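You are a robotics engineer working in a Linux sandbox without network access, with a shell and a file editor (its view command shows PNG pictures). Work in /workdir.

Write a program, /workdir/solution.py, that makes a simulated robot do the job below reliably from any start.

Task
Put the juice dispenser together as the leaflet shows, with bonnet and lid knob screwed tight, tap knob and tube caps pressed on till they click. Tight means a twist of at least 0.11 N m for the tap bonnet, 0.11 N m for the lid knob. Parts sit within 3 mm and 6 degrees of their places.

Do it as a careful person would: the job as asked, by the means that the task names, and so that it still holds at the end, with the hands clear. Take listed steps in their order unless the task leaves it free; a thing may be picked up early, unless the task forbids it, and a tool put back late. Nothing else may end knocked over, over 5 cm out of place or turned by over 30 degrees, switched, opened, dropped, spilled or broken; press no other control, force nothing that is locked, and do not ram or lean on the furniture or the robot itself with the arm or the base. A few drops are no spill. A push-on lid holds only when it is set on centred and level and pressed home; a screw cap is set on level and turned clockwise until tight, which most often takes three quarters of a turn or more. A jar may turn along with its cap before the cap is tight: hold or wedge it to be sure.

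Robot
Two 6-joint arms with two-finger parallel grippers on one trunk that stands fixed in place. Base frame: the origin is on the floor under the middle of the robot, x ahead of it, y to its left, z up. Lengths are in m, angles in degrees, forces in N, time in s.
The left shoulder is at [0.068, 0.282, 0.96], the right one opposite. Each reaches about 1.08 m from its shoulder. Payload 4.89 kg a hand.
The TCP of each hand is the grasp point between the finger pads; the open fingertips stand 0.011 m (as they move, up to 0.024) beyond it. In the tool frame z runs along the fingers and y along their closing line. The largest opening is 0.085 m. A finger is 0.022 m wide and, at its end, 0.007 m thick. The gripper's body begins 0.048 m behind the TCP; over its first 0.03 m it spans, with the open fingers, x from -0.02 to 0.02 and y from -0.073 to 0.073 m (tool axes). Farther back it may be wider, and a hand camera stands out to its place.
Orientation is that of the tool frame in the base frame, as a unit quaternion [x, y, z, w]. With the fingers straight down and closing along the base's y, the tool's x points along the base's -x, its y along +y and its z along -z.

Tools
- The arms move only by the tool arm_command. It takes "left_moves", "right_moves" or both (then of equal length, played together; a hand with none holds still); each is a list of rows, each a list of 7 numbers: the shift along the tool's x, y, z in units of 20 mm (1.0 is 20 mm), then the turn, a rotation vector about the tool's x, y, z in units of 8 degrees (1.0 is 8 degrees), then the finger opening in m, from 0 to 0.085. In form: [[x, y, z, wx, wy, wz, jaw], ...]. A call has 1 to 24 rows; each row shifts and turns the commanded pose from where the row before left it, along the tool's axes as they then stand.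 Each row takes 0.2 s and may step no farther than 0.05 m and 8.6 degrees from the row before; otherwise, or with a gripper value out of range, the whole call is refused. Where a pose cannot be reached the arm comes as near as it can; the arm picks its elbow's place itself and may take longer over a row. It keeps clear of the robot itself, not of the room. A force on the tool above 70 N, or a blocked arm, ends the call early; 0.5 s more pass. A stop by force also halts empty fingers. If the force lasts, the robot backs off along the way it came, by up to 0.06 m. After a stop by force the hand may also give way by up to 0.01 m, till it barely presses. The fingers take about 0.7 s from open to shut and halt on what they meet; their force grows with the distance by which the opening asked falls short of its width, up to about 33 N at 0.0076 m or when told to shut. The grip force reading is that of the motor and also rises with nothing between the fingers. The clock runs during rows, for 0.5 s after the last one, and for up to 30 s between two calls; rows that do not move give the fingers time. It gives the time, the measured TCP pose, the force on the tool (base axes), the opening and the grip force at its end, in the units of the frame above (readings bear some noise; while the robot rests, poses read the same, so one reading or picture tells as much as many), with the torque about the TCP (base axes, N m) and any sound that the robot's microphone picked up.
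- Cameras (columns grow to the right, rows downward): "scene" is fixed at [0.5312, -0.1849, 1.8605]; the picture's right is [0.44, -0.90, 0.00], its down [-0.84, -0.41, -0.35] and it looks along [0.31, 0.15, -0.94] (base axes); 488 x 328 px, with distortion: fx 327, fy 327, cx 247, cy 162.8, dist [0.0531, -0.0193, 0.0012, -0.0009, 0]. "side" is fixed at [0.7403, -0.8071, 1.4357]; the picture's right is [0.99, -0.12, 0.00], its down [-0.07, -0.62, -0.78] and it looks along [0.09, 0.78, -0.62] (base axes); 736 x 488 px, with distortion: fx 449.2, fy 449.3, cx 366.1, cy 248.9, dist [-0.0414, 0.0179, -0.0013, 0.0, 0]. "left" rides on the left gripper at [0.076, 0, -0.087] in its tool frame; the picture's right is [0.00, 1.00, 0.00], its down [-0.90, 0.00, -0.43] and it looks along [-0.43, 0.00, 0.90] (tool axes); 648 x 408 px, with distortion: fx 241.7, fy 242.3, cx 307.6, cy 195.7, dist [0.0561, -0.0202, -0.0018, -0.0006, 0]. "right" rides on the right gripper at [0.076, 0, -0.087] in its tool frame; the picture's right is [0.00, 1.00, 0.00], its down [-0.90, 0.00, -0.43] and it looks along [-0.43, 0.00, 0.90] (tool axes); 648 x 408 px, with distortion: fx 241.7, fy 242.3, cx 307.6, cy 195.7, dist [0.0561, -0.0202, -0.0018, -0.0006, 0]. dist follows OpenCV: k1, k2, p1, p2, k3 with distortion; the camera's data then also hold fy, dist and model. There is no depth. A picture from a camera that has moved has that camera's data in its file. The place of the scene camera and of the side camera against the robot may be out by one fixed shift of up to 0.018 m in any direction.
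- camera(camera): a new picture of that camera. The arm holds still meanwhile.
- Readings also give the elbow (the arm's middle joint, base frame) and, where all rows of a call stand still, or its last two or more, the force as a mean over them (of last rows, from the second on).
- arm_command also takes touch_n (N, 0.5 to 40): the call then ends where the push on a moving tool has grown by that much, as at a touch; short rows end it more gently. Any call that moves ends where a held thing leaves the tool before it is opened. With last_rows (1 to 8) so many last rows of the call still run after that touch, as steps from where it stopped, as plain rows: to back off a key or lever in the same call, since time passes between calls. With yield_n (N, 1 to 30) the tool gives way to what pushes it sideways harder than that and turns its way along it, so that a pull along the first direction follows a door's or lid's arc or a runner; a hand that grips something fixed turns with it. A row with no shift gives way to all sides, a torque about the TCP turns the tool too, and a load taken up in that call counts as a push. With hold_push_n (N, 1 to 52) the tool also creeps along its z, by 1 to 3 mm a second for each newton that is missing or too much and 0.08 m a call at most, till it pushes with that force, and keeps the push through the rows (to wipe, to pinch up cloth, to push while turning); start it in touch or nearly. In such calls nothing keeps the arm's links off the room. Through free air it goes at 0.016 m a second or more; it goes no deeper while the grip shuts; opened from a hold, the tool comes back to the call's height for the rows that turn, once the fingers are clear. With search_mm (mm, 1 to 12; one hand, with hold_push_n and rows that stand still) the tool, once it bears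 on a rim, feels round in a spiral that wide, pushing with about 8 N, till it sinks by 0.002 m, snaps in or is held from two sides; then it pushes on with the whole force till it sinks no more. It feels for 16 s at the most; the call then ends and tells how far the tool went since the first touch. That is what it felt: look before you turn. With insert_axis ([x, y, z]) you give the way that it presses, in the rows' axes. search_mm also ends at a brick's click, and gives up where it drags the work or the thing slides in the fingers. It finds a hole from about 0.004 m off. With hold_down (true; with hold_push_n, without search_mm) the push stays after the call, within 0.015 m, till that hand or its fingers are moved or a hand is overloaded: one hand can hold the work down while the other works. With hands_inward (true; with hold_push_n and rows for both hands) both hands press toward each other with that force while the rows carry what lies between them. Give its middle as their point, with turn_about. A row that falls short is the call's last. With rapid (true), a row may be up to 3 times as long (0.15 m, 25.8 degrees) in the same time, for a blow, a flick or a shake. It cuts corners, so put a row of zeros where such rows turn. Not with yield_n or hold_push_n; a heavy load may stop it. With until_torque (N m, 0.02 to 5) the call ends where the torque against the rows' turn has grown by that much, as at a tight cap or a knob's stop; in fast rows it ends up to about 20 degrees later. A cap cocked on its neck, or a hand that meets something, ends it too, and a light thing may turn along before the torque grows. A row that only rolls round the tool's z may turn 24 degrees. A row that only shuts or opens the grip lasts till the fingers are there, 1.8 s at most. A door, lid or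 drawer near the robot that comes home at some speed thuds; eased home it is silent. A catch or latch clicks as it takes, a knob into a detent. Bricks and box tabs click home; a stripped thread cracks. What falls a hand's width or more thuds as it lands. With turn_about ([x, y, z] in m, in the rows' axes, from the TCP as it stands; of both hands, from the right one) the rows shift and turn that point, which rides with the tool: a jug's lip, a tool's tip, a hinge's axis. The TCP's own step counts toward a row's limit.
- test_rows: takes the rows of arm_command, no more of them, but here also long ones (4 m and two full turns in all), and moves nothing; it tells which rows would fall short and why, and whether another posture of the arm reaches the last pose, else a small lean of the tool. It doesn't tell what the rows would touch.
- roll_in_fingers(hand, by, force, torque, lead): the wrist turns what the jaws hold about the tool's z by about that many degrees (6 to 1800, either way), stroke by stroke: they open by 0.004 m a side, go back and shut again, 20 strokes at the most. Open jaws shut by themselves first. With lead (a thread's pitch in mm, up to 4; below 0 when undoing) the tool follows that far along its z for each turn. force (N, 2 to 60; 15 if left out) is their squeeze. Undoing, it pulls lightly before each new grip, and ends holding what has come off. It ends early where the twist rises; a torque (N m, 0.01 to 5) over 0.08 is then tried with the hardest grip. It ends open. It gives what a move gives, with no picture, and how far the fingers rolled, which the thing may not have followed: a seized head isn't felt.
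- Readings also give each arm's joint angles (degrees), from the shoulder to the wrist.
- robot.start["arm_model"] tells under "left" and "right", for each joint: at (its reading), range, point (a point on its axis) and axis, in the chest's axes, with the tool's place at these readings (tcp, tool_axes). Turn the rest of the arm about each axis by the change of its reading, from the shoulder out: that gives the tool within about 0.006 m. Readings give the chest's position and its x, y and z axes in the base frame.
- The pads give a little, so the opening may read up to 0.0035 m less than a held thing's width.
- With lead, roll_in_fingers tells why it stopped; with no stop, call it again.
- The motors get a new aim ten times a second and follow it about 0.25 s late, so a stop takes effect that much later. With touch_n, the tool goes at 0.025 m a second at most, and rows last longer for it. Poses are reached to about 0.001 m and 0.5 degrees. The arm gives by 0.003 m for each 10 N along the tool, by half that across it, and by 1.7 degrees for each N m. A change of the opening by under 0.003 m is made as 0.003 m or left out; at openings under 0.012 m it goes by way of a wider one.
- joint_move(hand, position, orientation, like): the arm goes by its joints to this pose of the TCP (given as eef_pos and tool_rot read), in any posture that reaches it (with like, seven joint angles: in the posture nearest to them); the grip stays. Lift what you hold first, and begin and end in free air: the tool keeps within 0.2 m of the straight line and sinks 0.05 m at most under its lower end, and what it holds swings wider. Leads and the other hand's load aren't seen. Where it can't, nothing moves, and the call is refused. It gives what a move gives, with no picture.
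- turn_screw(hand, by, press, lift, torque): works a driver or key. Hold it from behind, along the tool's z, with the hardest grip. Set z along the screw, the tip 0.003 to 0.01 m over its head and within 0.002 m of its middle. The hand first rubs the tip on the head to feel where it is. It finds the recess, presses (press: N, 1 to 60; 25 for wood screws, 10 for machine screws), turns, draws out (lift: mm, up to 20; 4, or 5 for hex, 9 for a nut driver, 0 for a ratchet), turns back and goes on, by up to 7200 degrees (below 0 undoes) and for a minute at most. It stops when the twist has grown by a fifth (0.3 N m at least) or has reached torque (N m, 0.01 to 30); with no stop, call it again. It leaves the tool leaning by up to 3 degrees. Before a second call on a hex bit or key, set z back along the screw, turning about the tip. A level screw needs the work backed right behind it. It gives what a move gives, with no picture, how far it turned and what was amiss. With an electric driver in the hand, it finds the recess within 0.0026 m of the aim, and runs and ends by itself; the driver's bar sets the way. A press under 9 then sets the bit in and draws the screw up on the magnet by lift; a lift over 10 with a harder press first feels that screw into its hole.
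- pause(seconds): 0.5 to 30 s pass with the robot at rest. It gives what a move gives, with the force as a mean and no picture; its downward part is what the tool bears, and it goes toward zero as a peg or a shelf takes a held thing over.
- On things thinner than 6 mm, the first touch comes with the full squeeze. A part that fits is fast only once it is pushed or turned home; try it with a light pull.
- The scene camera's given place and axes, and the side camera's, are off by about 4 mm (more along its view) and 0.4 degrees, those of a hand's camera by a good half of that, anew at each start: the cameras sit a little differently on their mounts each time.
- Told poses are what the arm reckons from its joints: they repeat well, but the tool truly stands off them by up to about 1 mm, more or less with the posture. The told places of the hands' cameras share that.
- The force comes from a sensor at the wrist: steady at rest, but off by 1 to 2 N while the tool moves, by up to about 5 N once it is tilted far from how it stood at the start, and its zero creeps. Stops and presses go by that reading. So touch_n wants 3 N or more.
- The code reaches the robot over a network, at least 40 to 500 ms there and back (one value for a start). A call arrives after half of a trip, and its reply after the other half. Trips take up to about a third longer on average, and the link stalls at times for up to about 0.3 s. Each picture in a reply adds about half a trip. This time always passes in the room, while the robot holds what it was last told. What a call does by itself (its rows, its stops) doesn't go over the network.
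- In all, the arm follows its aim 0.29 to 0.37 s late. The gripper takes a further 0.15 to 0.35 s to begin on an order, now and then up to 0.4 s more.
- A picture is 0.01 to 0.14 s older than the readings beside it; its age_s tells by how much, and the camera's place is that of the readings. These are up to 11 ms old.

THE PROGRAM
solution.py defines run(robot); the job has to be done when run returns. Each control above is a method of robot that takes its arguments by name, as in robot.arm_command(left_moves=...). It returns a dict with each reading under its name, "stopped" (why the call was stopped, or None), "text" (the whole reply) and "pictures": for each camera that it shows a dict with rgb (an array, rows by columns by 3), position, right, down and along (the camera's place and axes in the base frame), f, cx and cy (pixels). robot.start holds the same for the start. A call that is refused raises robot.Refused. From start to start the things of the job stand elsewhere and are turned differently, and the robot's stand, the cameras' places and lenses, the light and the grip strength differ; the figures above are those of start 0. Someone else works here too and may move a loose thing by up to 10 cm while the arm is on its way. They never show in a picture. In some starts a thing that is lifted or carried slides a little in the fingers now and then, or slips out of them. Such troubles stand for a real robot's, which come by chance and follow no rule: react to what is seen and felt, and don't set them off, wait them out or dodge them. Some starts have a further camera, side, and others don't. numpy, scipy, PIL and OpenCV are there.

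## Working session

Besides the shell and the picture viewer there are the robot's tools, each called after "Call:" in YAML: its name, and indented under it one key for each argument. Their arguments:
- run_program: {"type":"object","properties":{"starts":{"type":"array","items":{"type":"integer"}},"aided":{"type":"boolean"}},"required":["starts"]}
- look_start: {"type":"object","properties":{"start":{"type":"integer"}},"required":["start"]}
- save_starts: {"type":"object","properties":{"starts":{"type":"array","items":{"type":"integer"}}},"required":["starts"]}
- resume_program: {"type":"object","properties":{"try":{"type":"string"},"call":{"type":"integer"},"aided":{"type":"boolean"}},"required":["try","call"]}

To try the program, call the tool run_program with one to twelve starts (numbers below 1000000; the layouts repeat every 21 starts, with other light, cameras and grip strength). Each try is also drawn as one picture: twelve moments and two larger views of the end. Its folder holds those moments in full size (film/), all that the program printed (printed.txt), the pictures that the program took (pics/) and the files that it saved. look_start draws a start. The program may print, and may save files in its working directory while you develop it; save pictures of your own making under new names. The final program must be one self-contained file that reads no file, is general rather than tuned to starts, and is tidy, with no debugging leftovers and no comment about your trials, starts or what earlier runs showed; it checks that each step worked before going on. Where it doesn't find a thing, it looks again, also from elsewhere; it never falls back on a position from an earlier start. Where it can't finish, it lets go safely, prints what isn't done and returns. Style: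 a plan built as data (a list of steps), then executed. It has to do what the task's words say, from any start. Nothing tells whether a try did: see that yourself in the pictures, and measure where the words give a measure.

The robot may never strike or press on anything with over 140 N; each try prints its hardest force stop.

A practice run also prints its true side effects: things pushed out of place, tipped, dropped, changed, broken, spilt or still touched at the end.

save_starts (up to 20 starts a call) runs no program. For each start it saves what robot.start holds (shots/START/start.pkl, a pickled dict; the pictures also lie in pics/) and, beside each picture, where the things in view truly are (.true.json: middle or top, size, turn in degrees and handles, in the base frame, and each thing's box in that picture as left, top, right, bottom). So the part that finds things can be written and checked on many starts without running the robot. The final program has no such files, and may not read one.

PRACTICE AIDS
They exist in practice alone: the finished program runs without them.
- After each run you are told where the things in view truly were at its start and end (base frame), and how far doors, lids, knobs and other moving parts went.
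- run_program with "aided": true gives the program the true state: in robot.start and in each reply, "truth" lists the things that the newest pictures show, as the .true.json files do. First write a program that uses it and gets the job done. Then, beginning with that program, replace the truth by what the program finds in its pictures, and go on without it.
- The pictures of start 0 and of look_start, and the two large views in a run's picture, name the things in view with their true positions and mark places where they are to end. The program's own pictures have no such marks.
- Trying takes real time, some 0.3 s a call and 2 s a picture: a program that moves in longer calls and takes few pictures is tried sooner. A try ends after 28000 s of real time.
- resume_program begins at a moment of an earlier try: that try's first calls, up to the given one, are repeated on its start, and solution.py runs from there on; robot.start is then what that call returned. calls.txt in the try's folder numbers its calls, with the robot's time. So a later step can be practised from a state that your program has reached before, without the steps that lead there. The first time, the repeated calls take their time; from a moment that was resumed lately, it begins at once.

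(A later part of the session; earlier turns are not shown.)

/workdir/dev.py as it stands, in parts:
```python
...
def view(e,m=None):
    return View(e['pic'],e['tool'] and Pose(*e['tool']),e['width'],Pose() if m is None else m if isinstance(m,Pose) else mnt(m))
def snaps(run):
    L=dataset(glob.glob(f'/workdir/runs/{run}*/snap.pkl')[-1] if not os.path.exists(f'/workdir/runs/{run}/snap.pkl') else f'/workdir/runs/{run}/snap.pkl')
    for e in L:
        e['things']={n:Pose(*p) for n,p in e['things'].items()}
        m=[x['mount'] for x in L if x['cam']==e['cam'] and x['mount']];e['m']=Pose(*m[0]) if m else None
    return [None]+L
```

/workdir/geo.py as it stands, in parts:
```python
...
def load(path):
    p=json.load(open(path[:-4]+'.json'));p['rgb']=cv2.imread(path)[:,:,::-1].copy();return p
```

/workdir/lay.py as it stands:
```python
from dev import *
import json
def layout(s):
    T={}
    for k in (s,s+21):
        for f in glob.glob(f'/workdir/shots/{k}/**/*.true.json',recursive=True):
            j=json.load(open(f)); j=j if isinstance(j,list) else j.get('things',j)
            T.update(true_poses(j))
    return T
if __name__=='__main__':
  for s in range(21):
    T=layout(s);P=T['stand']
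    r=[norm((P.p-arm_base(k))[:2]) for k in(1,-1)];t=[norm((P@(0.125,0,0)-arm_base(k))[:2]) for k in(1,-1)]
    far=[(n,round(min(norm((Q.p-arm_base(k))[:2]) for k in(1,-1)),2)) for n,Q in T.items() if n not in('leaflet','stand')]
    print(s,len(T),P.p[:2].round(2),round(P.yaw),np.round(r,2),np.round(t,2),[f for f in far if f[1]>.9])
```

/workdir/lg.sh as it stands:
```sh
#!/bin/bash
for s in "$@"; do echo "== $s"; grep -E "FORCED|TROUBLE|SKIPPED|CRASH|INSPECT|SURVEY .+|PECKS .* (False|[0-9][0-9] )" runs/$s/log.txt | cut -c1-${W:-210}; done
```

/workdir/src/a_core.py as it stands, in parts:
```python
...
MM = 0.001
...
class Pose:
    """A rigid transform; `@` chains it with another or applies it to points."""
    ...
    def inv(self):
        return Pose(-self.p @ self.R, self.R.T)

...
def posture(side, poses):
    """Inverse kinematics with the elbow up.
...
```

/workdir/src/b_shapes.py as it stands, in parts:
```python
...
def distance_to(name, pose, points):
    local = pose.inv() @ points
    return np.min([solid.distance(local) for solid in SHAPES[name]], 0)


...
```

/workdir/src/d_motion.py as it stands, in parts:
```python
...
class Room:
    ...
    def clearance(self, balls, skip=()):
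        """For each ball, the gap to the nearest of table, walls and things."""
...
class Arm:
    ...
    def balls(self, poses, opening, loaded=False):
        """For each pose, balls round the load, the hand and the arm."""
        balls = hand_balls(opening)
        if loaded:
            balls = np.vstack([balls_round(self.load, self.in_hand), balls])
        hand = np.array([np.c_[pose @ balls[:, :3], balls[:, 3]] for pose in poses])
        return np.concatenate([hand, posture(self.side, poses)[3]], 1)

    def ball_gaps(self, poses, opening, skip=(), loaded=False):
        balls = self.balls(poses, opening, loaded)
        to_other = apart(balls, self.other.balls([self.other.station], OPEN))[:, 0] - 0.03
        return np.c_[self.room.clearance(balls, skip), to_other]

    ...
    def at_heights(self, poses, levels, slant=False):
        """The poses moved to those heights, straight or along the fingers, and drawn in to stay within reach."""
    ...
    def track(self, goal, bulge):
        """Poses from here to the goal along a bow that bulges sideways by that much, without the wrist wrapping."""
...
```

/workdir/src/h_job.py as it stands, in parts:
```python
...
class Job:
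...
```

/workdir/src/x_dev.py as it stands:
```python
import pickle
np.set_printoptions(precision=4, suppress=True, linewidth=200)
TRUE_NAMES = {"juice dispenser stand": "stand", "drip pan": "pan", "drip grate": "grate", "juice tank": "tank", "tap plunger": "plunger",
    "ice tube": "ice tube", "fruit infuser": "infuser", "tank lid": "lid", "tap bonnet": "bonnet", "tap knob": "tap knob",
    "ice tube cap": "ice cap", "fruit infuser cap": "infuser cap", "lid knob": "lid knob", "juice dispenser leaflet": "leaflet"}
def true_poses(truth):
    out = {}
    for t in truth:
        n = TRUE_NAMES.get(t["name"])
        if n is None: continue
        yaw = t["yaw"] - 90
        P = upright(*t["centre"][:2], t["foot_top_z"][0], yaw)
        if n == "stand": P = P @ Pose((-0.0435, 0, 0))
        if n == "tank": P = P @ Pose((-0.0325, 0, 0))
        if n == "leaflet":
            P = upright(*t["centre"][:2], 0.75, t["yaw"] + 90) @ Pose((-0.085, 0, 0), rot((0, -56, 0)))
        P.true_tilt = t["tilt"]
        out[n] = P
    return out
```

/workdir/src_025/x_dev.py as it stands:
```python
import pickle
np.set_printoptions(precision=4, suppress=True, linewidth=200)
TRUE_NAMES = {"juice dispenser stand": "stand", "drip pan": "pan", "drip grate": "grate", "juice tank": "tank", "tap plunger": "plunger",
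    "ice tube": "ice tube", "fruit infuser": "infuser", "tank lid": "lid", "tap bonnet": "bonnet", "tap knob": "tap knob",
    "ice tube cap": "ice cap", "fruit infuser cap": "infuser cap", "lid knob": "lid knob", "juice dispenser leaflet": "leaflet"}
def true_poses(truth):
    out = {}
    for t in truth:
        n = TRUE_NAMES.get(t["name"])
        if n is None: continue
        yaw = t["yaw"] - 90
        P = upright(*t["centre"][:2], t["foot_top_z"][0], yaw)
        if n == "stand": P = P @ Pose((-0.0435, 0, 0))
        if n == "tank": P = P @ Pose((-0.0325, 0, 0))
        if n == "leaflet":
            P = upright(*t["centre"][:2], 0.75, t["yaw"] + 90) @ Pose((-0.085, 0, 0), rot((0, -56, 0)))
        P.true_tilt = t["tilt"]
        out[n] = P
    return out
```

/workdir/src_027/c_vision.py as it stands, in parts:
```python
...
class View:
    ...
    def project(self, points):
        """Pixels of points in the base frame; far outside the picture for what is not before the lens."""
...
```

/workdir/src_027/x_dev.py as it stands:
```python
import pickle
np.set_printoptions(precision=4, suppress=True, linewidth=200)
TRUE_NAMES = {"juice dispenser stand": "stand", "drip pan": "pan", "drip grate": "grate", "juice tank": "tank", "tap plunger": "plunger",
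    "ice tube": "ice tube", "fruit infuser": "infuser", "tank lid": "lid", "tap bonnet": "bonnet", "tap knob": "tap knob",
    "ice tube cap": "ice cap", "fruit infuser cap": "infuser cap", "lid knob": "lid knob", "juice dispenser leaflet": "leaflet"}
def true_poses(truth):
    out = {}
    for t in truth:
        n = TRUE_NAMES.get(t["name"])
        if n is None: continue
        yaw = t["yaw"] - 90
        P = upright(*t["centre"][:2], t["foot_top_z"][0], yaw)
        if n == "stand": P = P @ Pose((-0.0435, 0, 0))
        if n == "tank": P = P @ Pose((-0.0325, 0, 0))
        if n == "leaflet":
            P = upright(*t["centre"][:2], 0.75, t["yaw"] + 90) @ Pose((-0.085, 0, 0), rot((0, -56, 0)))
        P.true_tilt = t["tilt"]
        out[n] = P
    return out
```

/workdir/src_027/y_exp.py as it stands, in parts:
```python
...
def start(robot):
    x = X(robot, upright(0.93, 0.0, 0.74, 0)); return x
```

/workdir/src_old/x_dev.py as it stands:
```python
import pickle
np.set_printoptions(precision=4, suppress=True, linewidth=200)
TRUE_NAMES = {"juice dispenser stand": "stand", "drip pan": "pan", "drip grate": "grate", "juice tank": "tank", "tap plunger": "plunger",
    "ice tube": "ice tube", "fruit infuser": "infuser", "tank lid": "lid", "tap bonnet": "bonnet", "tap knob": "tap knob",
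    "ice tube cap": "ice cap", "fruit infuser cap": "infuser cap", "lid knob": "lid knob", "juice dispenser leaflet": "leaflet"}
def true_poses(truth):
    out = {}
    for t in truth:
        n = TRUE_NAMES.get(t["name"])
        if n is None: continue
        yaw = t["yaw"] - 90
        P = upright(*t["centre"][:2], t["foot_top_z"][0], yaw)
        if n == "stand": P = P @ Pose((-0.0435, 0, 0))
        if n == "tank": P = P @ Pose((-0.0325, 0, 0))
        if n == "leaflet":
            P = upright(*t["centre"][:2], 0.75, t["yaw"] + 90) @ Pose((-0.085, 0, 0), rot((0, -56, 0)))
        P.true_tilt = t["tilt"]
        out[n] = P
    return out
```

```bash
cd /workdir && cat pk.py; python3 pk.py "029_*"; python3 pk.py "02[78]_*" | head -5; sed -n 35,50p runs/029_start114/log.txt | cut -c1-150; grep -h "PECKS pan" runs/02[5-9]_*/log.txt | grep -v "False 10" | cut -d']' -f2 | head -60
```

```text
import re,glob,sys,collections
D=collections.defaultdict(list)
for f in sorted(glob.glob('runs/%s/log.txt'%sys.argv[1])):
    acc=0
    for l in open(f):
        m=re.search(r'PECKS ([a-z ]+) (True|False) (\d+)',l)
        if m:
            acc+=int(m[3])
            if m[2]=='True': D[m[1]].append(acc);acc=0
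for n,v in D.items(): print(n,sorted(v))
tank [1, 1, 1, 1, 1, 1, 1, 121]
plunger [1, 1, 1, 1, 1, 1]
bonnet [1, 1, 1, 1, 1, 1]
tap knob [1, 1, 1, 1, 2, 11]
ice tube [1, 1, 1, 1, 1, 2, 2]
ice cap [1, 1, 1, 1, 1, 2, 2]
lid [1, 1, 1, 1, 1, 1]
lid knob [1, 1, 1, 1, 1, 2, 2]
pan [1, 1, 1, 1, 1, 2, 44]
grate [1, 1, 1, 1, 1, 1, 1]
infuser [1, 1, 1, 1, 1, 1]
infuser cap [1, 1, 1, 1, 1, 2]
pan [1, 1, 1, 1, 1, 1, 1, 1, 1, 1, 1, 2, 2, 2, 2]
grate [1, 1, 1, 1, 1, 1, 1, 1, 1, 1, 1, 1, 1, 1]
tank [1, 1, 1, 1, 1, 1, 1, 1, 1, 1, 1, 1, 1, 1, 1]
plunger [1, 1, 1, 1, 1, 1, 1, 1, 1, 1, 1, 1, 2, 2, 5]
bonnet [1, 1, 1, 1, 1, 1, 1, 1, 1, 1, 1, 1, 1, 1, 1]
[177 p44 376]     spot pan 0.90 moved 0.7 err [ 0.3 -0.3 -0.1] yaw 0.1 tilt 0.0/0
[183 p45 385]     load pan 0.86 slide -0.0 turn 0.5 err [ 0.1  0.1 -1. ] yaw 0.4 tilt 0.3/0
[184 p46 385]     watch 12 ['stand 0.87', 'grate 0.94']
[184 p46 385]   picked pan right lean 0 cost 5 goal [ 0.675 -0.085  0.752] 0
[188 p47 394]     load pan 0.92 slide -0.0 turn 0.3 err [-0.1 -0.2 -0.2] yaw 0.3 tilt 0.2/0
[188 p47 394]     spot stand 0.82 moved 1.2 err [-0.5 -0.4  0. ] yaw -0.1 tilt 0.0/0
[224 p47 442]   PECKS pan False 13 0.6 5.1! 0.5 0.6 4.3! 0.8 5.3! 0.6 5.1! 5.0! 3.5! 4.5! 3.9!
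[226 p48 443]     load pan 0.79 slide -0.1 turn 3.2 err [-0.6 -0.7  1.1] yaw -0.8 tilt 2.9/3
[226 p48 443]     spot stand 0.83 moved 0.0 err [-0.5 -0.5  0. ] yaw 0.0 tilt 0.0/0
[259 p48 484]   PECKS pan False 10 6.6! 7.1! 7.0! 7.0! 6.8! 3.8! 4.7! 4.8! 2.8! 2.8!
[261 p49 485]     load pan 0.79 slide 0.2 turn 0.9 err [-1.  -0.2  1.3] yaw -1.1 tilt 1.3/2
[261 p49 485]     spot stand 0.83 moved 1.0 err [ 0.   0.2 -0. ] yaw 0.2 tilt 0.0/0
[294 p49 525]   PECKS pan False 10 7.0! 6.9! 6.8! 6.8! 6.7! 6.7! 6.8! 6.7! 6.9! 7.0!
[296 p50 526]     load pan 0.81 slide 0.0 turn 0.5 err [-0.6 -0.3  1.3] yaw -1.1 tilt 0.5/2
[296 p50 526]     spot stand 0.79 moved 0.4 err [ 0.1 -0.2 -0. ] yaw 0.2 tilt 0.0/0
[329 p50 569]   PECKS pan False 10 3.3! 4.7! 4.9! 1.9! 2.0! 3.3! 2.8! 4.4! 2.1! 4.0!
   PECKS pan 1 [0.3
   PECKS pan 1 [-0.7
   PECKS pan 1 [0.7
   PECKS pan 1 [0.3
   PECKS pan 2 [4.0, 0.0
   PECKS pan 2 [3.4, -0.3
   PECKS pan 1 [2.3
   PECKS pan 1 [0.5
   PECKS pan 1 [0.9
   PECKS pan 1 [-0.8
   PECKS pan True 2 0.6 -0.1 2.7!
   PECKS pan True 1 -0.1 2.5!
   PECKS pan True 1 -0.4 2.8!
   PECKS pan True 1 0.3 2.5!
   PECKS pan True 1 -0.2 2.2!
   PECKS pan True 1 0.4 2.0!
   PECKS pan True 2 2.1! 0.1 2.7!
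   PECKS pan True 1 -0.8 1.9!
   PECKS pan True 1 0.5 2.3!
   PECKS pan True 1 0.3 3.2!
   PECKS pan True 1 0.4 2.9!
   PECKS pan True 1 0.3 2.5!
   PECKS pan True 1 0.4 2.5!
   PECKS pan True 2 2.1! 0.7 2.4!
   PECKS pan True 2 1.7! 0.9 2.5!
   PECKS pan True 1 -0.5 1.6!
   PECKS pan True 1 0.1 2.6!
   PECKS pan True 1 0.1 2.5!
   PECKS pan True 1 1.0 2.7!
   PECKS pan False 13 0.6 5.1! 0.5 0.6 4.3! 0.8 5.3! 0.6 5.1! 5.0! 3.5! 4.5! 3.9!
   PECKS pan True 1 0.2 2.6!
   PECKS pan True 2 -1.0! 0.5 2.9!
   PECKS pan True 1 0.0 2.2!
```

```bash
cd /workdir && cat > rp.py <<'E'
from dev import *
class Refused(Exception): pass
class Bot:
    Refused=Refused
    def __init__(s): s.start=pickle.load(open('shots/0/start.pkl','rb'))
def replay(run,k):
    e=snaps(run)[k];job=Job(Bot());R=job.room
    R.table=Pose(*e['table']);R.things=dict(e['things']);R.hosts=dict(e['hosts']);R.known=True
    for a,p in zip(job.arms,e['arms']): a.pose=a.aim=Pose(*p)
    return job,e
def why(a,poses):
    b=a.balls(poses,max(a.jaw,a.width),bool(a.load));R=a.room
    out={n:(distance_to(n,P,b[...,:3])-b[...,3]).min(1) for n,P in R.things.items() if n!=a.load}
    out['other']=a.ball_gaps(poses,a.jaw)[:,-1];out['spare']=posture(a.side,poses)[0];out['walls']=R.clearance(b,list(R.things)).min(1)
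    for n,g in out.items():
        if g.min()<.016: print('   ',n,(g/MM).round().astype(int).tolist())
E
cat > t21.py <<'E'
from rp import *
job,e=replay('029_start111',180);a=job.arms[0]
print(e['cam'],e['by'],[(x.pose.p,x.pose.R[:,2]) for x in job.arms],job.room.things['ice tube'].p)
print(posture(1,[a.pose])[:3]);why(a,[a.pose])
for bulge in (0,.1,-.1):
    tr=a.track(a.home,bulge);print(len(tr),posture(1,tr)[2].round(),posture(1,tr)[1].round())
    for z in (.95,1.05,1.2,1.35):
        print(z);why(a,a.at_heights(tr,[z]*len(tr)))
E
OMP_NUM_THREADS=1 python3 t21.py; grep -A12 "^\[674 " runs/029_start111/log.txt | tail -14 | cut -c1-200
```

```text
left ['set_aside', 'g', 'inspect', 'close_views', 'look', 'picture'] [(array([ 0.6187, -0.286 ,  0.8271]), array([ 0.2577,  0.    , -0.9662])), (array([ 0.4196, -0.3289,  1.0796]), array([ 0.002, -0.004, -1.   ]))] [ 0.6938 -0.2888  0.7598]
(array([0.0583]), array([100.6743]), array([-135.0249]))
24 [-135. -128. -120. -113. -106.  -99.  -93.  -86.  -80.  -74.  -68.  -62.  -56.  -51.  -45.  -40.  -35.  -31.  -26.  -22.  -18.  -14.  -10.   -7.] [101. 101. 102. 102. 102. 102. 101. 100. 100.  99.  98.  97.  96.  95.  94.  93.  93.  92.  91.  91.  91.  90.  90.  90.]
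0.95
    other [11, 20, 25, 35, 47, 62, 80, 100, 122, 146, 170, 196, 223, 251, 279, 307, 336, 365, 394, 395, 393, 389, 382, 373]
1.05
    other [4, 10, 15, 24, 36, 51, 69, 89, 110, 133, 158, 184, 211, 238, 266, 295, 323, 352, 381, 396, 393, 387, 378, 367]
    spare [5, 19, 35, 52, 68, 84, 101, 118, 136, 154, 173, 192, 212, 231, 251, 271, 290, 309, 327, 345, 361, 377, 391, 404]
1.2
    spare [5, 5, 5, 5, 5, 7, 21, 36, 52, 68, 84, 100, 117, 134, 151, 167, 183, 199, 214, 229, 242, 254, 266, 276]
1.35
    spare [5, 5, 5, 5, 5, 5, 5, 5, 5, 5, 5, 5, 6, 20, 34, 48, 62, 75, 88, 100, 111, 121, 130, 139]
24 [-135. -127. -119. -111. -103.  -95.  -88.  -80.  -73.  -67.  -60.  -54.  -48.  -43.  -38.  -33.  -29.  -25.  -22.  -18.  -15.  -13.  -10.   -7.] [101. 102. 102. 102. 102. 102. 101. 100.  99.  98.  97.  96.  95.  94.  94.  93.  92.  92.  91.  91.  91.  90.  90.  90.]
0.95
    other [11, 6, 0, -1, 4, 14, 30, 49, 71, 95, 121, 149, 179, 209, 241, 273, 306, 338, 371, 400, 396, 389, 381, 373]
1.05
    other [4, -3, -10, -11, -6, 4, 19, 38, 59, 83, 109, 137, 166, 197, 228, 259, 291, 323, 355, 388, 399, 390, 379, 367]
    spare [5, 23, 43, 62, 82, 101, 122, 142, 163, 184, 205, 226, 247, 268, 288, 307, 325, 342, 357, 370, 381, 391, 398, 404]
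1.2
    spare [5, 5, 5, 5, 5, 22, 39, 57, 75, 93, 111, 129, 147, 165, 182, 197, 212, 226, 238, 249, 258, 265, 271, 276]
1.35
    spare [5, 5, 5, 5, 5, 5, 5, 5, 5, 5, 5, 16, 31, 46, 60, 73, 86, 97, 107, 116, 124, 130, 135, 139]
24 [-135. -129. -122. -116. -110. -104.  -97.  -91.  -86.  -80.  -74.  -68.  -63.  -57.  -51.  -46.  -40.  -35.  -30.  -25.  -20.  -15.  -11.   -7.] [101. 101. 102. 102. 102. 101. 101. 100. 100.  99.  98.  97.  96.  95.  95.  94.  93.  92.  92.  91.  91.  90.  90.  90.]
0.95
    other [11, 31, 51, 72, 94, 118, 142, 166, 191, 215, 240, 264, 287, 310, 333, 356, 378, 398, 399, 398, 396, 391, 384, 373]
1.05
    other [4, 22, 41, 61, 83, 106, 130, 154, 178, 203, 227, 251, 275, 298, 321, 343, 365, 388, 396, 395, 392, 386, 378, 367]
    spare [5, 16, 27, 39, 51, 63, 75, 87, 101, 115, 131, 147, 165, 184, 204, 225, 247, 269, 293, 316, 339, 362, 383, 404]
1.2
    spare [5, 5, 5, 5, 5, 5, 5, 9, 21, 33, 46, 61, 76, 93, 110, 128, 147, 166, 186, 205, 224, 243, 260, 276]
1.35
    spare [5, 5, 5, 5, 5, 5, 5, 5, 5, 5, 5, 5, 5, 5, 5, 15, 31, 48, 64, 80, 96, 112, 126, 139]
[674 p176 1757]   INSPECT ice tube at [ 1.052 -0.031  0.759]: m0.76 e171 err [-0.3 -0.2 -0.2] tilt 90.0/90
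[674 p176 1757] SURVEY ice tube err [-0.3 -0.2 -0.2] tilt 90.0/90
[680 p177 1783]     spot ice tube 0.66 moved 0.8 err [-1.   0.2 -0.2] tilt 90.0/90
[686 p178 1792]     load ice tube 0.72 slide 0.0 turn 0.1 err [ 0.3  0.5 -0.7] tilt 90.0/90
[687 p179 1792]     watch 8 ['stand 0.88', 'bonnet 0.94']
[687 p179 1792]   picked ice tube right lean 40 cost 42 goal [ 0.694 -0.289  0.76 ] 90
[699 p180 1834] TROUBLE in inspect the left arm finds no free way support 0.72 ([0.639, -0.286, 0.76], 90)
[699 p180 1834] TROUBLE in clear_hands the left arm finds no free way support 0.72 ([0.639, -0.286, 0.76], 90)
[699 p180 1834] SKIPPED place the ice tube {'name': 'ice tube', 'centre': [0.639, -0.286, 0.76], 'size': [0.04, 0.04, 0.112], 'yaw': 87.0, 'tilt': 90, 'foot_top_z': [0.732, 0.788]}
[699 p180 1834] TROUBLE in clear_hands the left arm finds no free way support 0.72 ([0.803, 0.429, 0.796], 0)
[699 p180 1834] TROUBLE in clear_hands the left arm finds no free way support 0.72 ([0.803, 0.429, 0.796], 0)
[699 p180 1834] TROUBLE in clear_hands the left arm finds no free way support 0.72 ([0.803, 0.429, 0.796], 0)
[699 p180 1834] TROUBLE in clear_hands the left arm finds no free way support 0.72 ([0.803, 0.429, 0.796], 0)
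[699 p180 1834] SKIPPED place the infuser {'name': 'fruit infuser', 'centre': [0.803, 0.429, 0.796], 'size': [0.032, 0.032, 0.112], 'yaw': -144.0, 'tilt': 0, 'foot_top_z': [0.74, 0.852]}
```

```bash
cd /workdir && W=170 ./lg.sh 029_start110 029_start112 029_start113 029_start114 029_start115 | grep -v SURVEY
```

```text
== 029_start110
[85 p22 162] FORCED pan 4 8
[86 p22 166] TROUBLE in send the pan slipped out of the fingers support 0.81 ([0.668, -0.03, 0.75], 0)
[147 p39 317]   INSPECT pan at [ 0.669 -0.029  0.74 ]: m0.74 e235 err [ 0.7 -0.2 -0.1] yaw -0.1 tilt 0.0/0
[166 p43 381]   INSPECT plunger at [0.618 0.065 0.751]: m0.64 e102 err [ 0.1  0.1 -0.1] tilt 90.0/90
[279 p65 633]   INSPECT plunger at [ 0.66  -0.048  0.74 ]: m0.71 e129 err [ 0.2 -0.6 -0.4] tilt 0.0/0
[316 p73 709] FORCED bonnet 3 11
[317 p73 713] TROUBLE in send the bonnet slipped out of the fingers support 0.88 ([0.675, 0.291, 0.748], 0)
[375 p90 859]   INSPECT bonnet at [0.676 0.291 0.74 ]: m0.84 e184 err [ 0.8 -0.1 -0. ] tilt 0.0/0
[618 p125 1340] FORCED infuser cap 3 24
[619 p125 1345] TROUBLE in send the infuser cap slipped out of the fingers support 0.73 ([0.949, 0.509, 0.747], 0)
[678 p142 1498]   INSPECT infuser cap at [0.95  0.508 0.74 ]: m0.82 e97 err [ 0.1 -0.4  0.2] tilt 0.0/0
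== 029_start112
[346 p60 621] FORCED ice tube 7 14
[347 p60 627] TROUBLE in send the ice tube slipped out of the fingers support 0.86 ([0.743, 0.08, 0.76], 90)
[405 p77 772]   INSPECT ice tube at [0.755 0.024 0.76 ]: m0.77 e148 err [-0.2 -0.6 -0.2] tilt 90.0/90
[439 p84 865]   INSPECT ice tube at [0.769 0.097 0.74 ]: m0.74 e170 err [0.1 0.1 0. ] tilt 0.0/0
[497 p95 980] FORCED infuser 2 18
[498 p95 985] TROUBLE in send the infuser slipped out of the fingers support 0.72 ([0.643, 0.109, 0.756], 90)
[557 p112 1134]   INSPECT infuser at [0.592 0.084 0.756]: m0.75 e133 err [-0.3  0.  -0.2] tilt 90.0/90
[593 p119 1231]   INSPECT infuser at [0.744 0.096 0.74 ]: m0.77 e184 err [-0.2 -0.4  0. ] tilt 0.0/0
== 029_start113
[53 p16 95] TROUBLE in send the lid slipped out of the fingers support 0.71 ([0.814, 0.257, 0.803], 0)
[141 p36 254] TROUBLE in position the stand does not slide support 0.71 ([0.807, 0.246, 0.803], 0)
[481 p95 882] FORCED infuser 3 21
[482 p95 887] TROUBLE in send the infuser slipped out of the fingers support 0.81 ([0.718, 0.448, 0.796], 0)
[543 p112 1045]   INSPECT infuser at [0.719 0.448 0.741]: m0.75 e175 err [ 0.7 -0.2  0. ] tilt 0.0/0
[580 p120 1121] FORCED ice cap 2 24
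[581 p120 1126] TROUBLE in send the ice cap slipped out of the fingers support 0.71 ([0.764, 0.64, 0.757], 27)
[639 p137 1277]   INSPECT ice cap at [0.765 0.64  0.74 ]: m0.87 e122 err [ 0.3 -0.5  0.4] tilt 26.9/27
[656 p141 1350]   INSPECT infuser cap at [0.757 0.625 0.759]: m0.35 e13 err [ -5.4 -11.   12.2] tilt 90.0/0
[669 p145 1378]   INSPECT infuser cap at [0.78  0.129 0.959]: m0.64 e73 err [   0.9 -432.7  214.1] tilt 179.5/0
[714 p152 1453] TROUBLE in set_aside no hand can get at the infuser cap support 0.85 ([0.761, 0.629, 0.747], 0)
[768 p168 1552] FORCED infuser cap 5 23
[769 p168 1557] TROUBLE in send the infuser cap slipped out of the fingers support 0.68 ([0.935, 0.478, 0.747], 0)
[828 p185 1709]   INSPECT infuser cap at [0.935 0.478 0.754]: m0.82 e99 err [0.2 0.3 0.2] tilt 0.0/0
[891 p197 1823] TROUBLE in send the lid slipped out of the fingers support 0.71 ([0.77, 0.163, 0.998], 0)
[935 p210 1920] TROUBLE in inspect the left arm met something on its way support 0.71 ([0.77, 0.163, 0.998], 0)
[975 p223 1978]   INSPECT lid at [0.772 0.164 0.74 ]: m0.00 e0 err [   1.7    0.8 -239. ] tilt 0.1/0
[989 p227 2033]   INSPECT lid at [0.771 0.164 0.979]: m0.73 e230 err [0.4 0.4 0.6] tilt 0.0/0
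== 029_start114
[84 p20 166] TROUBLE in take the fingers did not get hold of the grate support 0.81 ([0.83, -0.052, 0.803], 0)
[141 p37 294]   INSPECT lid at [ 0.643 -0.557  0.74 ]: m0.73 e231 err [ 0.1 -0.7 -0.1] tilt 0.0/0
[224 p47 442]   PECKS pan False 13 0.6 5.1! 0.5 0.6 4.3! 0.8 5.3! 0.6 5.1! 5.0! 3.5! 4.5! 3.9!
[259 p48 484]   PECKS pan False 10 6.6! 7.1! 7.0! 7.0! 6.8! 3.8! 4.7! 4.8! 2.8! 2.8!
[294 p49 525]   PECKS pan False 10 7.0! 6.9! 6.8! 6.8! 6.7! 6.7! 6.8! 6.7! 6.9! 7.0!
[329 p50 569]   PECKS pan False 10 3.3! 4.7! 4.9! 1.9! 2.0! 3.3! 2.8! 4.4! 2.1! 4.0!
[329 p50 569] TROUBLE in place the pan does not enter its seat support 0.79 ([0.674, -0.084, 0.8], 2)
[392 p67 713]   INSPECT lid at [ 0.643 -0.553  0.75 ]: m0.74 e235 err [-0.1 -0.4 -0.1] tilt 0.0/0
[477 p85 864] TROUBLE in send the plunger slipped out of the fingers support 0.59 ([0.778, 0.19, 0.75], 90)
[535 p102 1018]   INSPECT lid at [ 0.643 -0.557  0.74 ]: m0.70 e215 err [ 0.1 -0.3 -0.1] tilt 0.0/0
[553 p106 1100]   INSPECT plunger at [0.776 0.161 0.75 ]: m0.66 e105 err [-0.7 -0.4 -0.1] tilt 90.0/90
[588 p113 1204]   INSPECT plunger at [0.725 0.095 0.74 ]: m0.76 e143 err [-0.5 -1.  -0.4] tilt 0.0/0
[602 p115 1236] TROUBLE in pick the plunger slid in the fingers support 0.51 ([0.725, 0.095, 0.769], 0)
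[660 p132 1383]   INSPECT lid at [ 0.669 -0.059  0.758]: m0.32 e9 err [ 18.4 486.7  17.5] tilt 9.6/0
[679 p136 1445]   INSPECT lid at [ 0.679 -0.127  0.756]: m0.36 e27 err [ 19.7 462.5  17. ] tilt 9.6/0
[697 p140 1513]   INSPECT lid at [ 0.643 -0.557  0.74 ]: m0.72 e222 err [ 0.2 -0.2 -0.1] tilt 0.0/0
[714 p144 1587]   INSPECT plunger at [0.725 0.093 0.74 ]: m0.76 e142 err [-0.4 -1.1 -0.4] tilt 0.0/0
[843 p159 1865] FORCED tap knob 4 24
[844 p159 1870] TROUBLE in send the tap knob slipped out of the fingers support 0.72 ([1.07, 0.213, 0.778], 0)
[904 p176 2026]   INSPECT lid at [ 0.643 -0.557  0.74 ]: m0.75 e237 err [-0.  -0.6 -0.1] tilt 0.0/0
[922 p180 2107]   INSPECT tap knob at [0.908 0.189 0.765]: m0.82 e130 err [-162.1  -23.1  -25.2] tilt 180.0/0
[957 p187 2214]   INSPECT tap knob at [0.739 0.103 0.755]: m0.71 e93 err [-0.2 -1.2  0.7] tilt 98.0/98
[991 p194 2316]   INSPECT tap knob at [0.728 0.097 0.74 ]: m0.72 e94 err [-0.6 -0.2 -0.1] tilt 0.0/0
[1056 p205 2442] TROUBLE in send the ice tube slipped out of the fingers support 0.80 ([0.999, 0.259, 0.796], 0)
[1115 p222 2586]   INSPECT lid at [ 0.66  -0.105  0.758]: m0.31 e7 err [ 19.4 444.4  21.5] tilt 19.3/0
[1133 p226 2657]   INSPECT lid at [ 0.643 -0.558  0.74 ]: m0.73 e229 err [ 0.  -0.6 -0.1] tilt 0.0/0
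[1150 p230 2737]   INSPECT ice tube at [0.999 0.258 0.739]: m0.69 e152 err [ 0.1 -0.8  0. ] tilt 0.0/0
[1312 p259 3067] FORCED infuser cap 3 24
[1313 p259 3071] TROUBLE in send the infuser cap slipped out of the fingers support 0.77 ([0.865, 0.232, 0.747], 0)
[1371 p276 3218]   INSPECT lid at [ 0.677 -0.102  0.778]: m0.34 e18 err [ 14.8 454.4  18. ] tilt 5.2/0
[1389 p280 3292]   INSPECT lid at [ 0.643 -0.558  0.74 ]: m0.74 e237 err [ 0.2 -0.6 -0.1] tilt 0.0/0
[1407 p284 3377]   INSPECT infuser cap at [0.865 0.231 0.739]: m0.83 e101 err [ 0.  -0.4  0.2] tilt 0.0/0
== 029_start115
[159 p37 283] FORCED plunger 7 17
[160 p37 285] TROUBLE in send the plunger slipped out of the fingers support 0.66 ([0.789, 0.324, 0.769], 1)
[219 p54 422]   INSPECT plunger at [0.788 0.324 0.739]: m0.77 e146 err [-0.6  0.4 -0.4] tilt 0.0/0
[406 p76 779] TROUBLE in pick the ice tube slid in the fingers support 0.84 ([0.841, 0.284, 0.796], 0)
[479 p95 910] FORCED ice tube 9 17
[480 p95 916] TROUBLE in send the ice tube slipped out of the fingers support 0.75 ([0.707, 0.073, 0.76], 90)
[540 p112 1073]   INSPECT ice tube at [0.71  0.017 0.759]: m0.69 e134 err [ 0.3 -0.4 -0.2] tilt 90.0/90
[577 p119 1173]   INSPECT ice tube at [0.757 0.074 0.74 ]: m0.75 e175 err [-0.6  0.2  0. ] tilt 0.0/0
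[705 p142 1408] FORCED infuser cap 6 19
[706 p142 1413] TROUBLE in send the infuser cap slipped out of the fingers support 0.68 ([0.776, 0.082, 0.747], 0)
[765 p159 1558]   INSPECT infuser cap at [0.776 0.082 0.738]: m0.81 e98 err [0.  0.4 0.2] tilt 0.0/0
```

```bash
cd /workdir && grep -h "standing lid \|lying lid:" runs/029_start114/log.txt runs/029_start111/log.txt | grep -v "lid knob" | cut -c1-200 | head -14; sed -n 1,34p runs/029_start114/log.txt | cut -c1-150 | grep -v watch; sed -n 1,30p runs/029_start113/log.txt | cut -c1-150 | grep -v watch
```

```text
[124 p33 226]     standing lid 0.29 err [432.4 265.4  -0.1] tilt 0.0/0
[124 p33 226]     standing lid 0.24 err [ 0.3 -0.6 -0.1] tilt 0.0/0
[124 p33 226]     lying lid: m0.24 e-25 err [ -1.3 209.2  28.9] tilt 13.6/0 | m0.24 e-33 err [152.1 348.9  10.9] tilt 9.6/0 | m0.21 e-42 err [-18.5  20.6  38.7] tilt 4.6/0
[141 p37 294]     lying lid: m0.66 e192 err [-0.5 -0.3  0.2] tilt 0.4/0 | m0.26 e-21 err [-1.9 -0.1  5.4] tilt 0.5/0 | m0.17 e-65 err [-43.9  34.8  16.5] tilt 14.8/0
[375 p63 647]     standing lid 0.37 err [110.1 294.2  -0.1] tilt 0.0/0
[375 p63 647]     standing lid 0.29 err [110.1 294.1  -0.1] tilt 0.0/0
[375 p63 647]     lying lid: m0.43 e46 err [0.9 4.  9.4] tilt 2.8/0 | m0.38 e41 err [111.7 291.4   5.4] tilt 4.0/0 | m0.37 e35 err [113.2 287.8  17.3] tilt 4.9/0
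[392 p67 713]     lying lid: m0.72 e228 err [-0.3 -0.3  0.1] tilt 0.2/0 | m0.27 e-15 err [-0.8 -0.4  5.6] tilt 0.1/0 | m0.20 e-55 err [-6.7  1.9 17.6] tilt 4.4/0
[518 p98 929]     standing lid 0.30 err [424.1 265.7  -0.1] tilt 0.0/0
[518 p98 929]     standing lid 0.23 err [ 0.2 -0.5 -0.1] tilt 0.0/0
[518 p98 929]     lying lid: m0.40 e47 err [ 32.1 435.2  42.8] tilt 9.3/0 | m0.38 e39 err [ 19.6 450.8  17.3] tilt 4.3/0 | m0.37 e34 err [ 26.4 498.9  16.8] tilt 4.4/0
[535 p102 1018]     lying lid: m0.70 e215 err [ 0.1 -0.3 -0. ] tilt 0.1/0 | m0.28 e-8 err [-0.3 -2.4  5.5] tilt 0.6/0 | m0.21 e-47 err [-0.4 -6.3 17.5] tilt 5.1/0
[642 p128 1297]     standing lid 0.40 err [ 44.6 455.4  -0.1] tilt 0.0/0
[642 p128 1297]     standing lid 0.26 err [ 58.5 476.4  -0.1] tilt 0.0/0
[40 p13 61] SURVEY 
[40 p13 61]   site [-0.07 -0.05  0.  ] ['lid', 'pan', 'grate']
[45 p14 90]     spot lid 0.80 moved 0.4 err [-0.1 -0.4 -0.1] tilt 0.0/0
[51 p15 99]     load lid 0.76 slide 0.2 turn 0.3 err [ 0.  -0.4 -0.1] tilt 0.3/0
[52 p16 99]   picked lid right lean 0 cost 0 goal [ 0.643 -0.557  0.74 ] 0
[63 p17 126]     spot pan 0.92 moved 0.4 err [ 0.1 -0.6 -0.1] yaw -0.0 tilt 0.0/0
[69 p18 135]     load pan 0.85 slide 0.1 turn 0.7 err [ 0.2 -0.2 -0.5] yaw 0.0 tilt 0.7/0
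[70 p19 135]   picked pan right lean 0 cost 0 goal [ 0.665 -0.377  0.74 ] 0
[80 p20 158]     spot grate 0.81 moved 0.4 err [-0.1 -0.1 -0.6] yaw 0.1 tilt 0.0/0
[84 p20 166] TROUBLE in take the fingers did not get hold of the grate support 0.81 ([0.83, -0.052, 0.803], 0)
[124 p33 226]     standing lid 0.29 err [432.4 265.4  -0.1] tilt 0.0/0
[124 p33 226]     standing lid 0.24 err [ 0.3 -0.6 -0.1] tilt 0.0/0
[124 p33 226]     lying lid: m0.24 e-25 err [ -1.3 209.2  28.9] tilt 13.6/0 | m0.24 e-33 err [152.1 348.9  10.9] tilt 9.6/0 | m0.21 e-42 err [-18.5  2
[141 p37 294]     lying lid: m0.66 e192 err [-0.5 -0.3  0.2] tilt 0.4/0 | m0.26 e-21 err [-1.9 -0.1  5.4] tilt 0.5/0 | m0.17 e-65 err [-43.9  34.8  16
[141 p37 294]   INSPECT lid at [ 0.643 -0.557  0.74 ]: m0.73 e231 err [ 0.1 -0.7 -0.1] tilt 0.0/0
[141 p37 294]     standing grate 0.78 err [-0.3 -1.  -0.6] yaw -0.1 tilt 0.0/0
[141 p37 294] SURVEY 
[141 p37 294]   site [-0.07 -0.05  0.  ] ['grate']
[146 p38 315]     spot grate 0.77 moved 0.8 err [-0.3 -0.2 -0.6] yaw -0.2 tilt 0.0/0
[152 p39 324]     load grate 0.68 slide 0.0 turn 0.3 err [ 0.6 -0.5 -0.9] yaw 0.0 tilt 0.3/0
[153 p40 324]   picked grate right lean 0 cost 0 goal [ 0.764 -0.281  0.74 ] 0
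[161 p41 342]     spot stand 0.77 moved 0.6 err [-0.4 -0.6  0. ] yaw 0.3 tilt 0.0/0
[165 p41 349]       f [ 0.5  0.2 -7.1] tq -0.34 z 0.8789 None
[166 p41 353]       f [ 3.3  3.2 -9.9] tq 0.29 z 0.8782 None
[167 p41 354]       f [2.9 1.8 0.4] tq 0.28 z 0.8782 None
[171 p42 360]     spot stand 0.75 moved 3.8 err [-0.6  0.4  0. ] yaw 0.4 tilt 0.0/0
[173 p43 364]   site [0. 0. 0.] []
[173 p43 364] DONE position the stand 
[40 p13 58]     standing ice tube 0.45 err [0.  0.2 0. ] tilt 0.0/0
[40 p13 58] SURVEY 
[40 p13 58]   site [-0.08 -0.11  0.  ] ['lid', 'pan', 'plunger']
[45 p14 84]     spot lid 0.70 moved 0.2 err [-0.3 -0.5 -0.1] tilt 0.0/0
[51 p15 92]     load lid 0.71 slide -0.1 turn 0.1 err [ 0.5  0.4 -0.1] tilt 0.1/0
[52 p16 92]   picked lid right lean 20 cost 5 goal [ 0.831 -0.294  0.74 ] 0
[53 p16 95]     STOP stopped in row 6 (right hand): the held thing left the tool; the commanded pose 
[53 p16 95] TROUBLE in send the lid slipped out of the fingers support 0.71 ([0.814, 0.257, 0.803], 0)
[93 p29 154] SURVEY 
[93 p29 154]   site [-0.08 -0.11  0.  ] ['pan', 'plunger']
[98 p30 176]     spot pan 0.88 moved 0.9 err [-0.3  0.4 -0.1] yaw 0.5 tilt 0.0/0
[104 p31 184]     load pan 0.83 slide -0.1 turn 0.6 err [-0.1  0.1 -0.2] yaw -0.1 tilt 0.4/0
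[105 p32 184]   picked pan right lean 0 cost 0 goal [ 0.807 -0.279  0.74 ] 0
[117 p33 213]     spot plunger 0.75 moved 0.2 err [ 0.8 -0.5 -0.4] tilt 0.0/0
[123 p34 222]     load plunger 0.64 slide -0.1 turn 0.1 err [ 1.2  0.  -0.3] tilt 0.1/0
[124 p35 222]   picked plunger left lean 0 cost 0 goal [ 0.695 -0.026  0.74 ] 0
[133 p36 241]     spot stand 0.71 moved 1.1 err [ 0.9  0.2 -0. ] yaw 0.7 tilt 0.0/0
[137 p36 247]       f [ 0.3  0.5 -7.2] tq -0.15 z 0.8786 None
[138 p36 249]       f [-5.2 -6.6  0. ] tq -0.09 z 0.8791 stopped in row 5 (le
[139 p36 250]       f [-4.5 -5.9  0. ] tq -0.13 z 0.8790 None
[141 p36 254] TROUBLE in position the stand does not slide support 0.71 ([0.807, 0.246, 0.803], 0)
[182 p49 314] SURVEY 
[182 p49 314]   site [-0.08 -0.09  0.  ] []
[187 p50 334]     spot stand 0.72 moved 0.7 err [ 0.1  1.  -0. ] yaw 0.4 tilt 0.0/0
```

```bash
cd /workdir && cat > t22.py <<'E'
from dev import *
L=snaps('029_start114')
ims=[]
for k in range(28,34):
    e=L[k];v=view(e,e['m']);im=np.clip(v.rgb,0,255).astype(np.uint8).copy()
    u=v.project(np.array([[.643,-.557,.75]]))[0];cv2.circle(im,u.astype(int).tolist(),4,(255,0,255),-1);ims.append(cv2.resize(im,None,fx=.7,fy=.7))
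Image.fromarray(np.vstack([np.hstack(ims[:3]),np.hstack(ims[3:])])).save('v/a.png')
T=Pose(*L[30]['table']);print(T.inv()@np.array([.643,-.557,.75]))
from lay import *
TB=pickle.load(open('v/tables.pkl','rb'))
P=np.array([Pose(*TB[s]).inv()@p.p for s in range(21) for n,p in layout(s).items() if n!='leaflet']);print(P.min(0),P.max(0))
E
OMP_NUM_THREADS=1 python3 t22.py
```

```text
[-0.2136 -0.5286  0.01  ]
[-0.3208 -0.4948  0.    ] [0.1993 0.539  0.    ]
```

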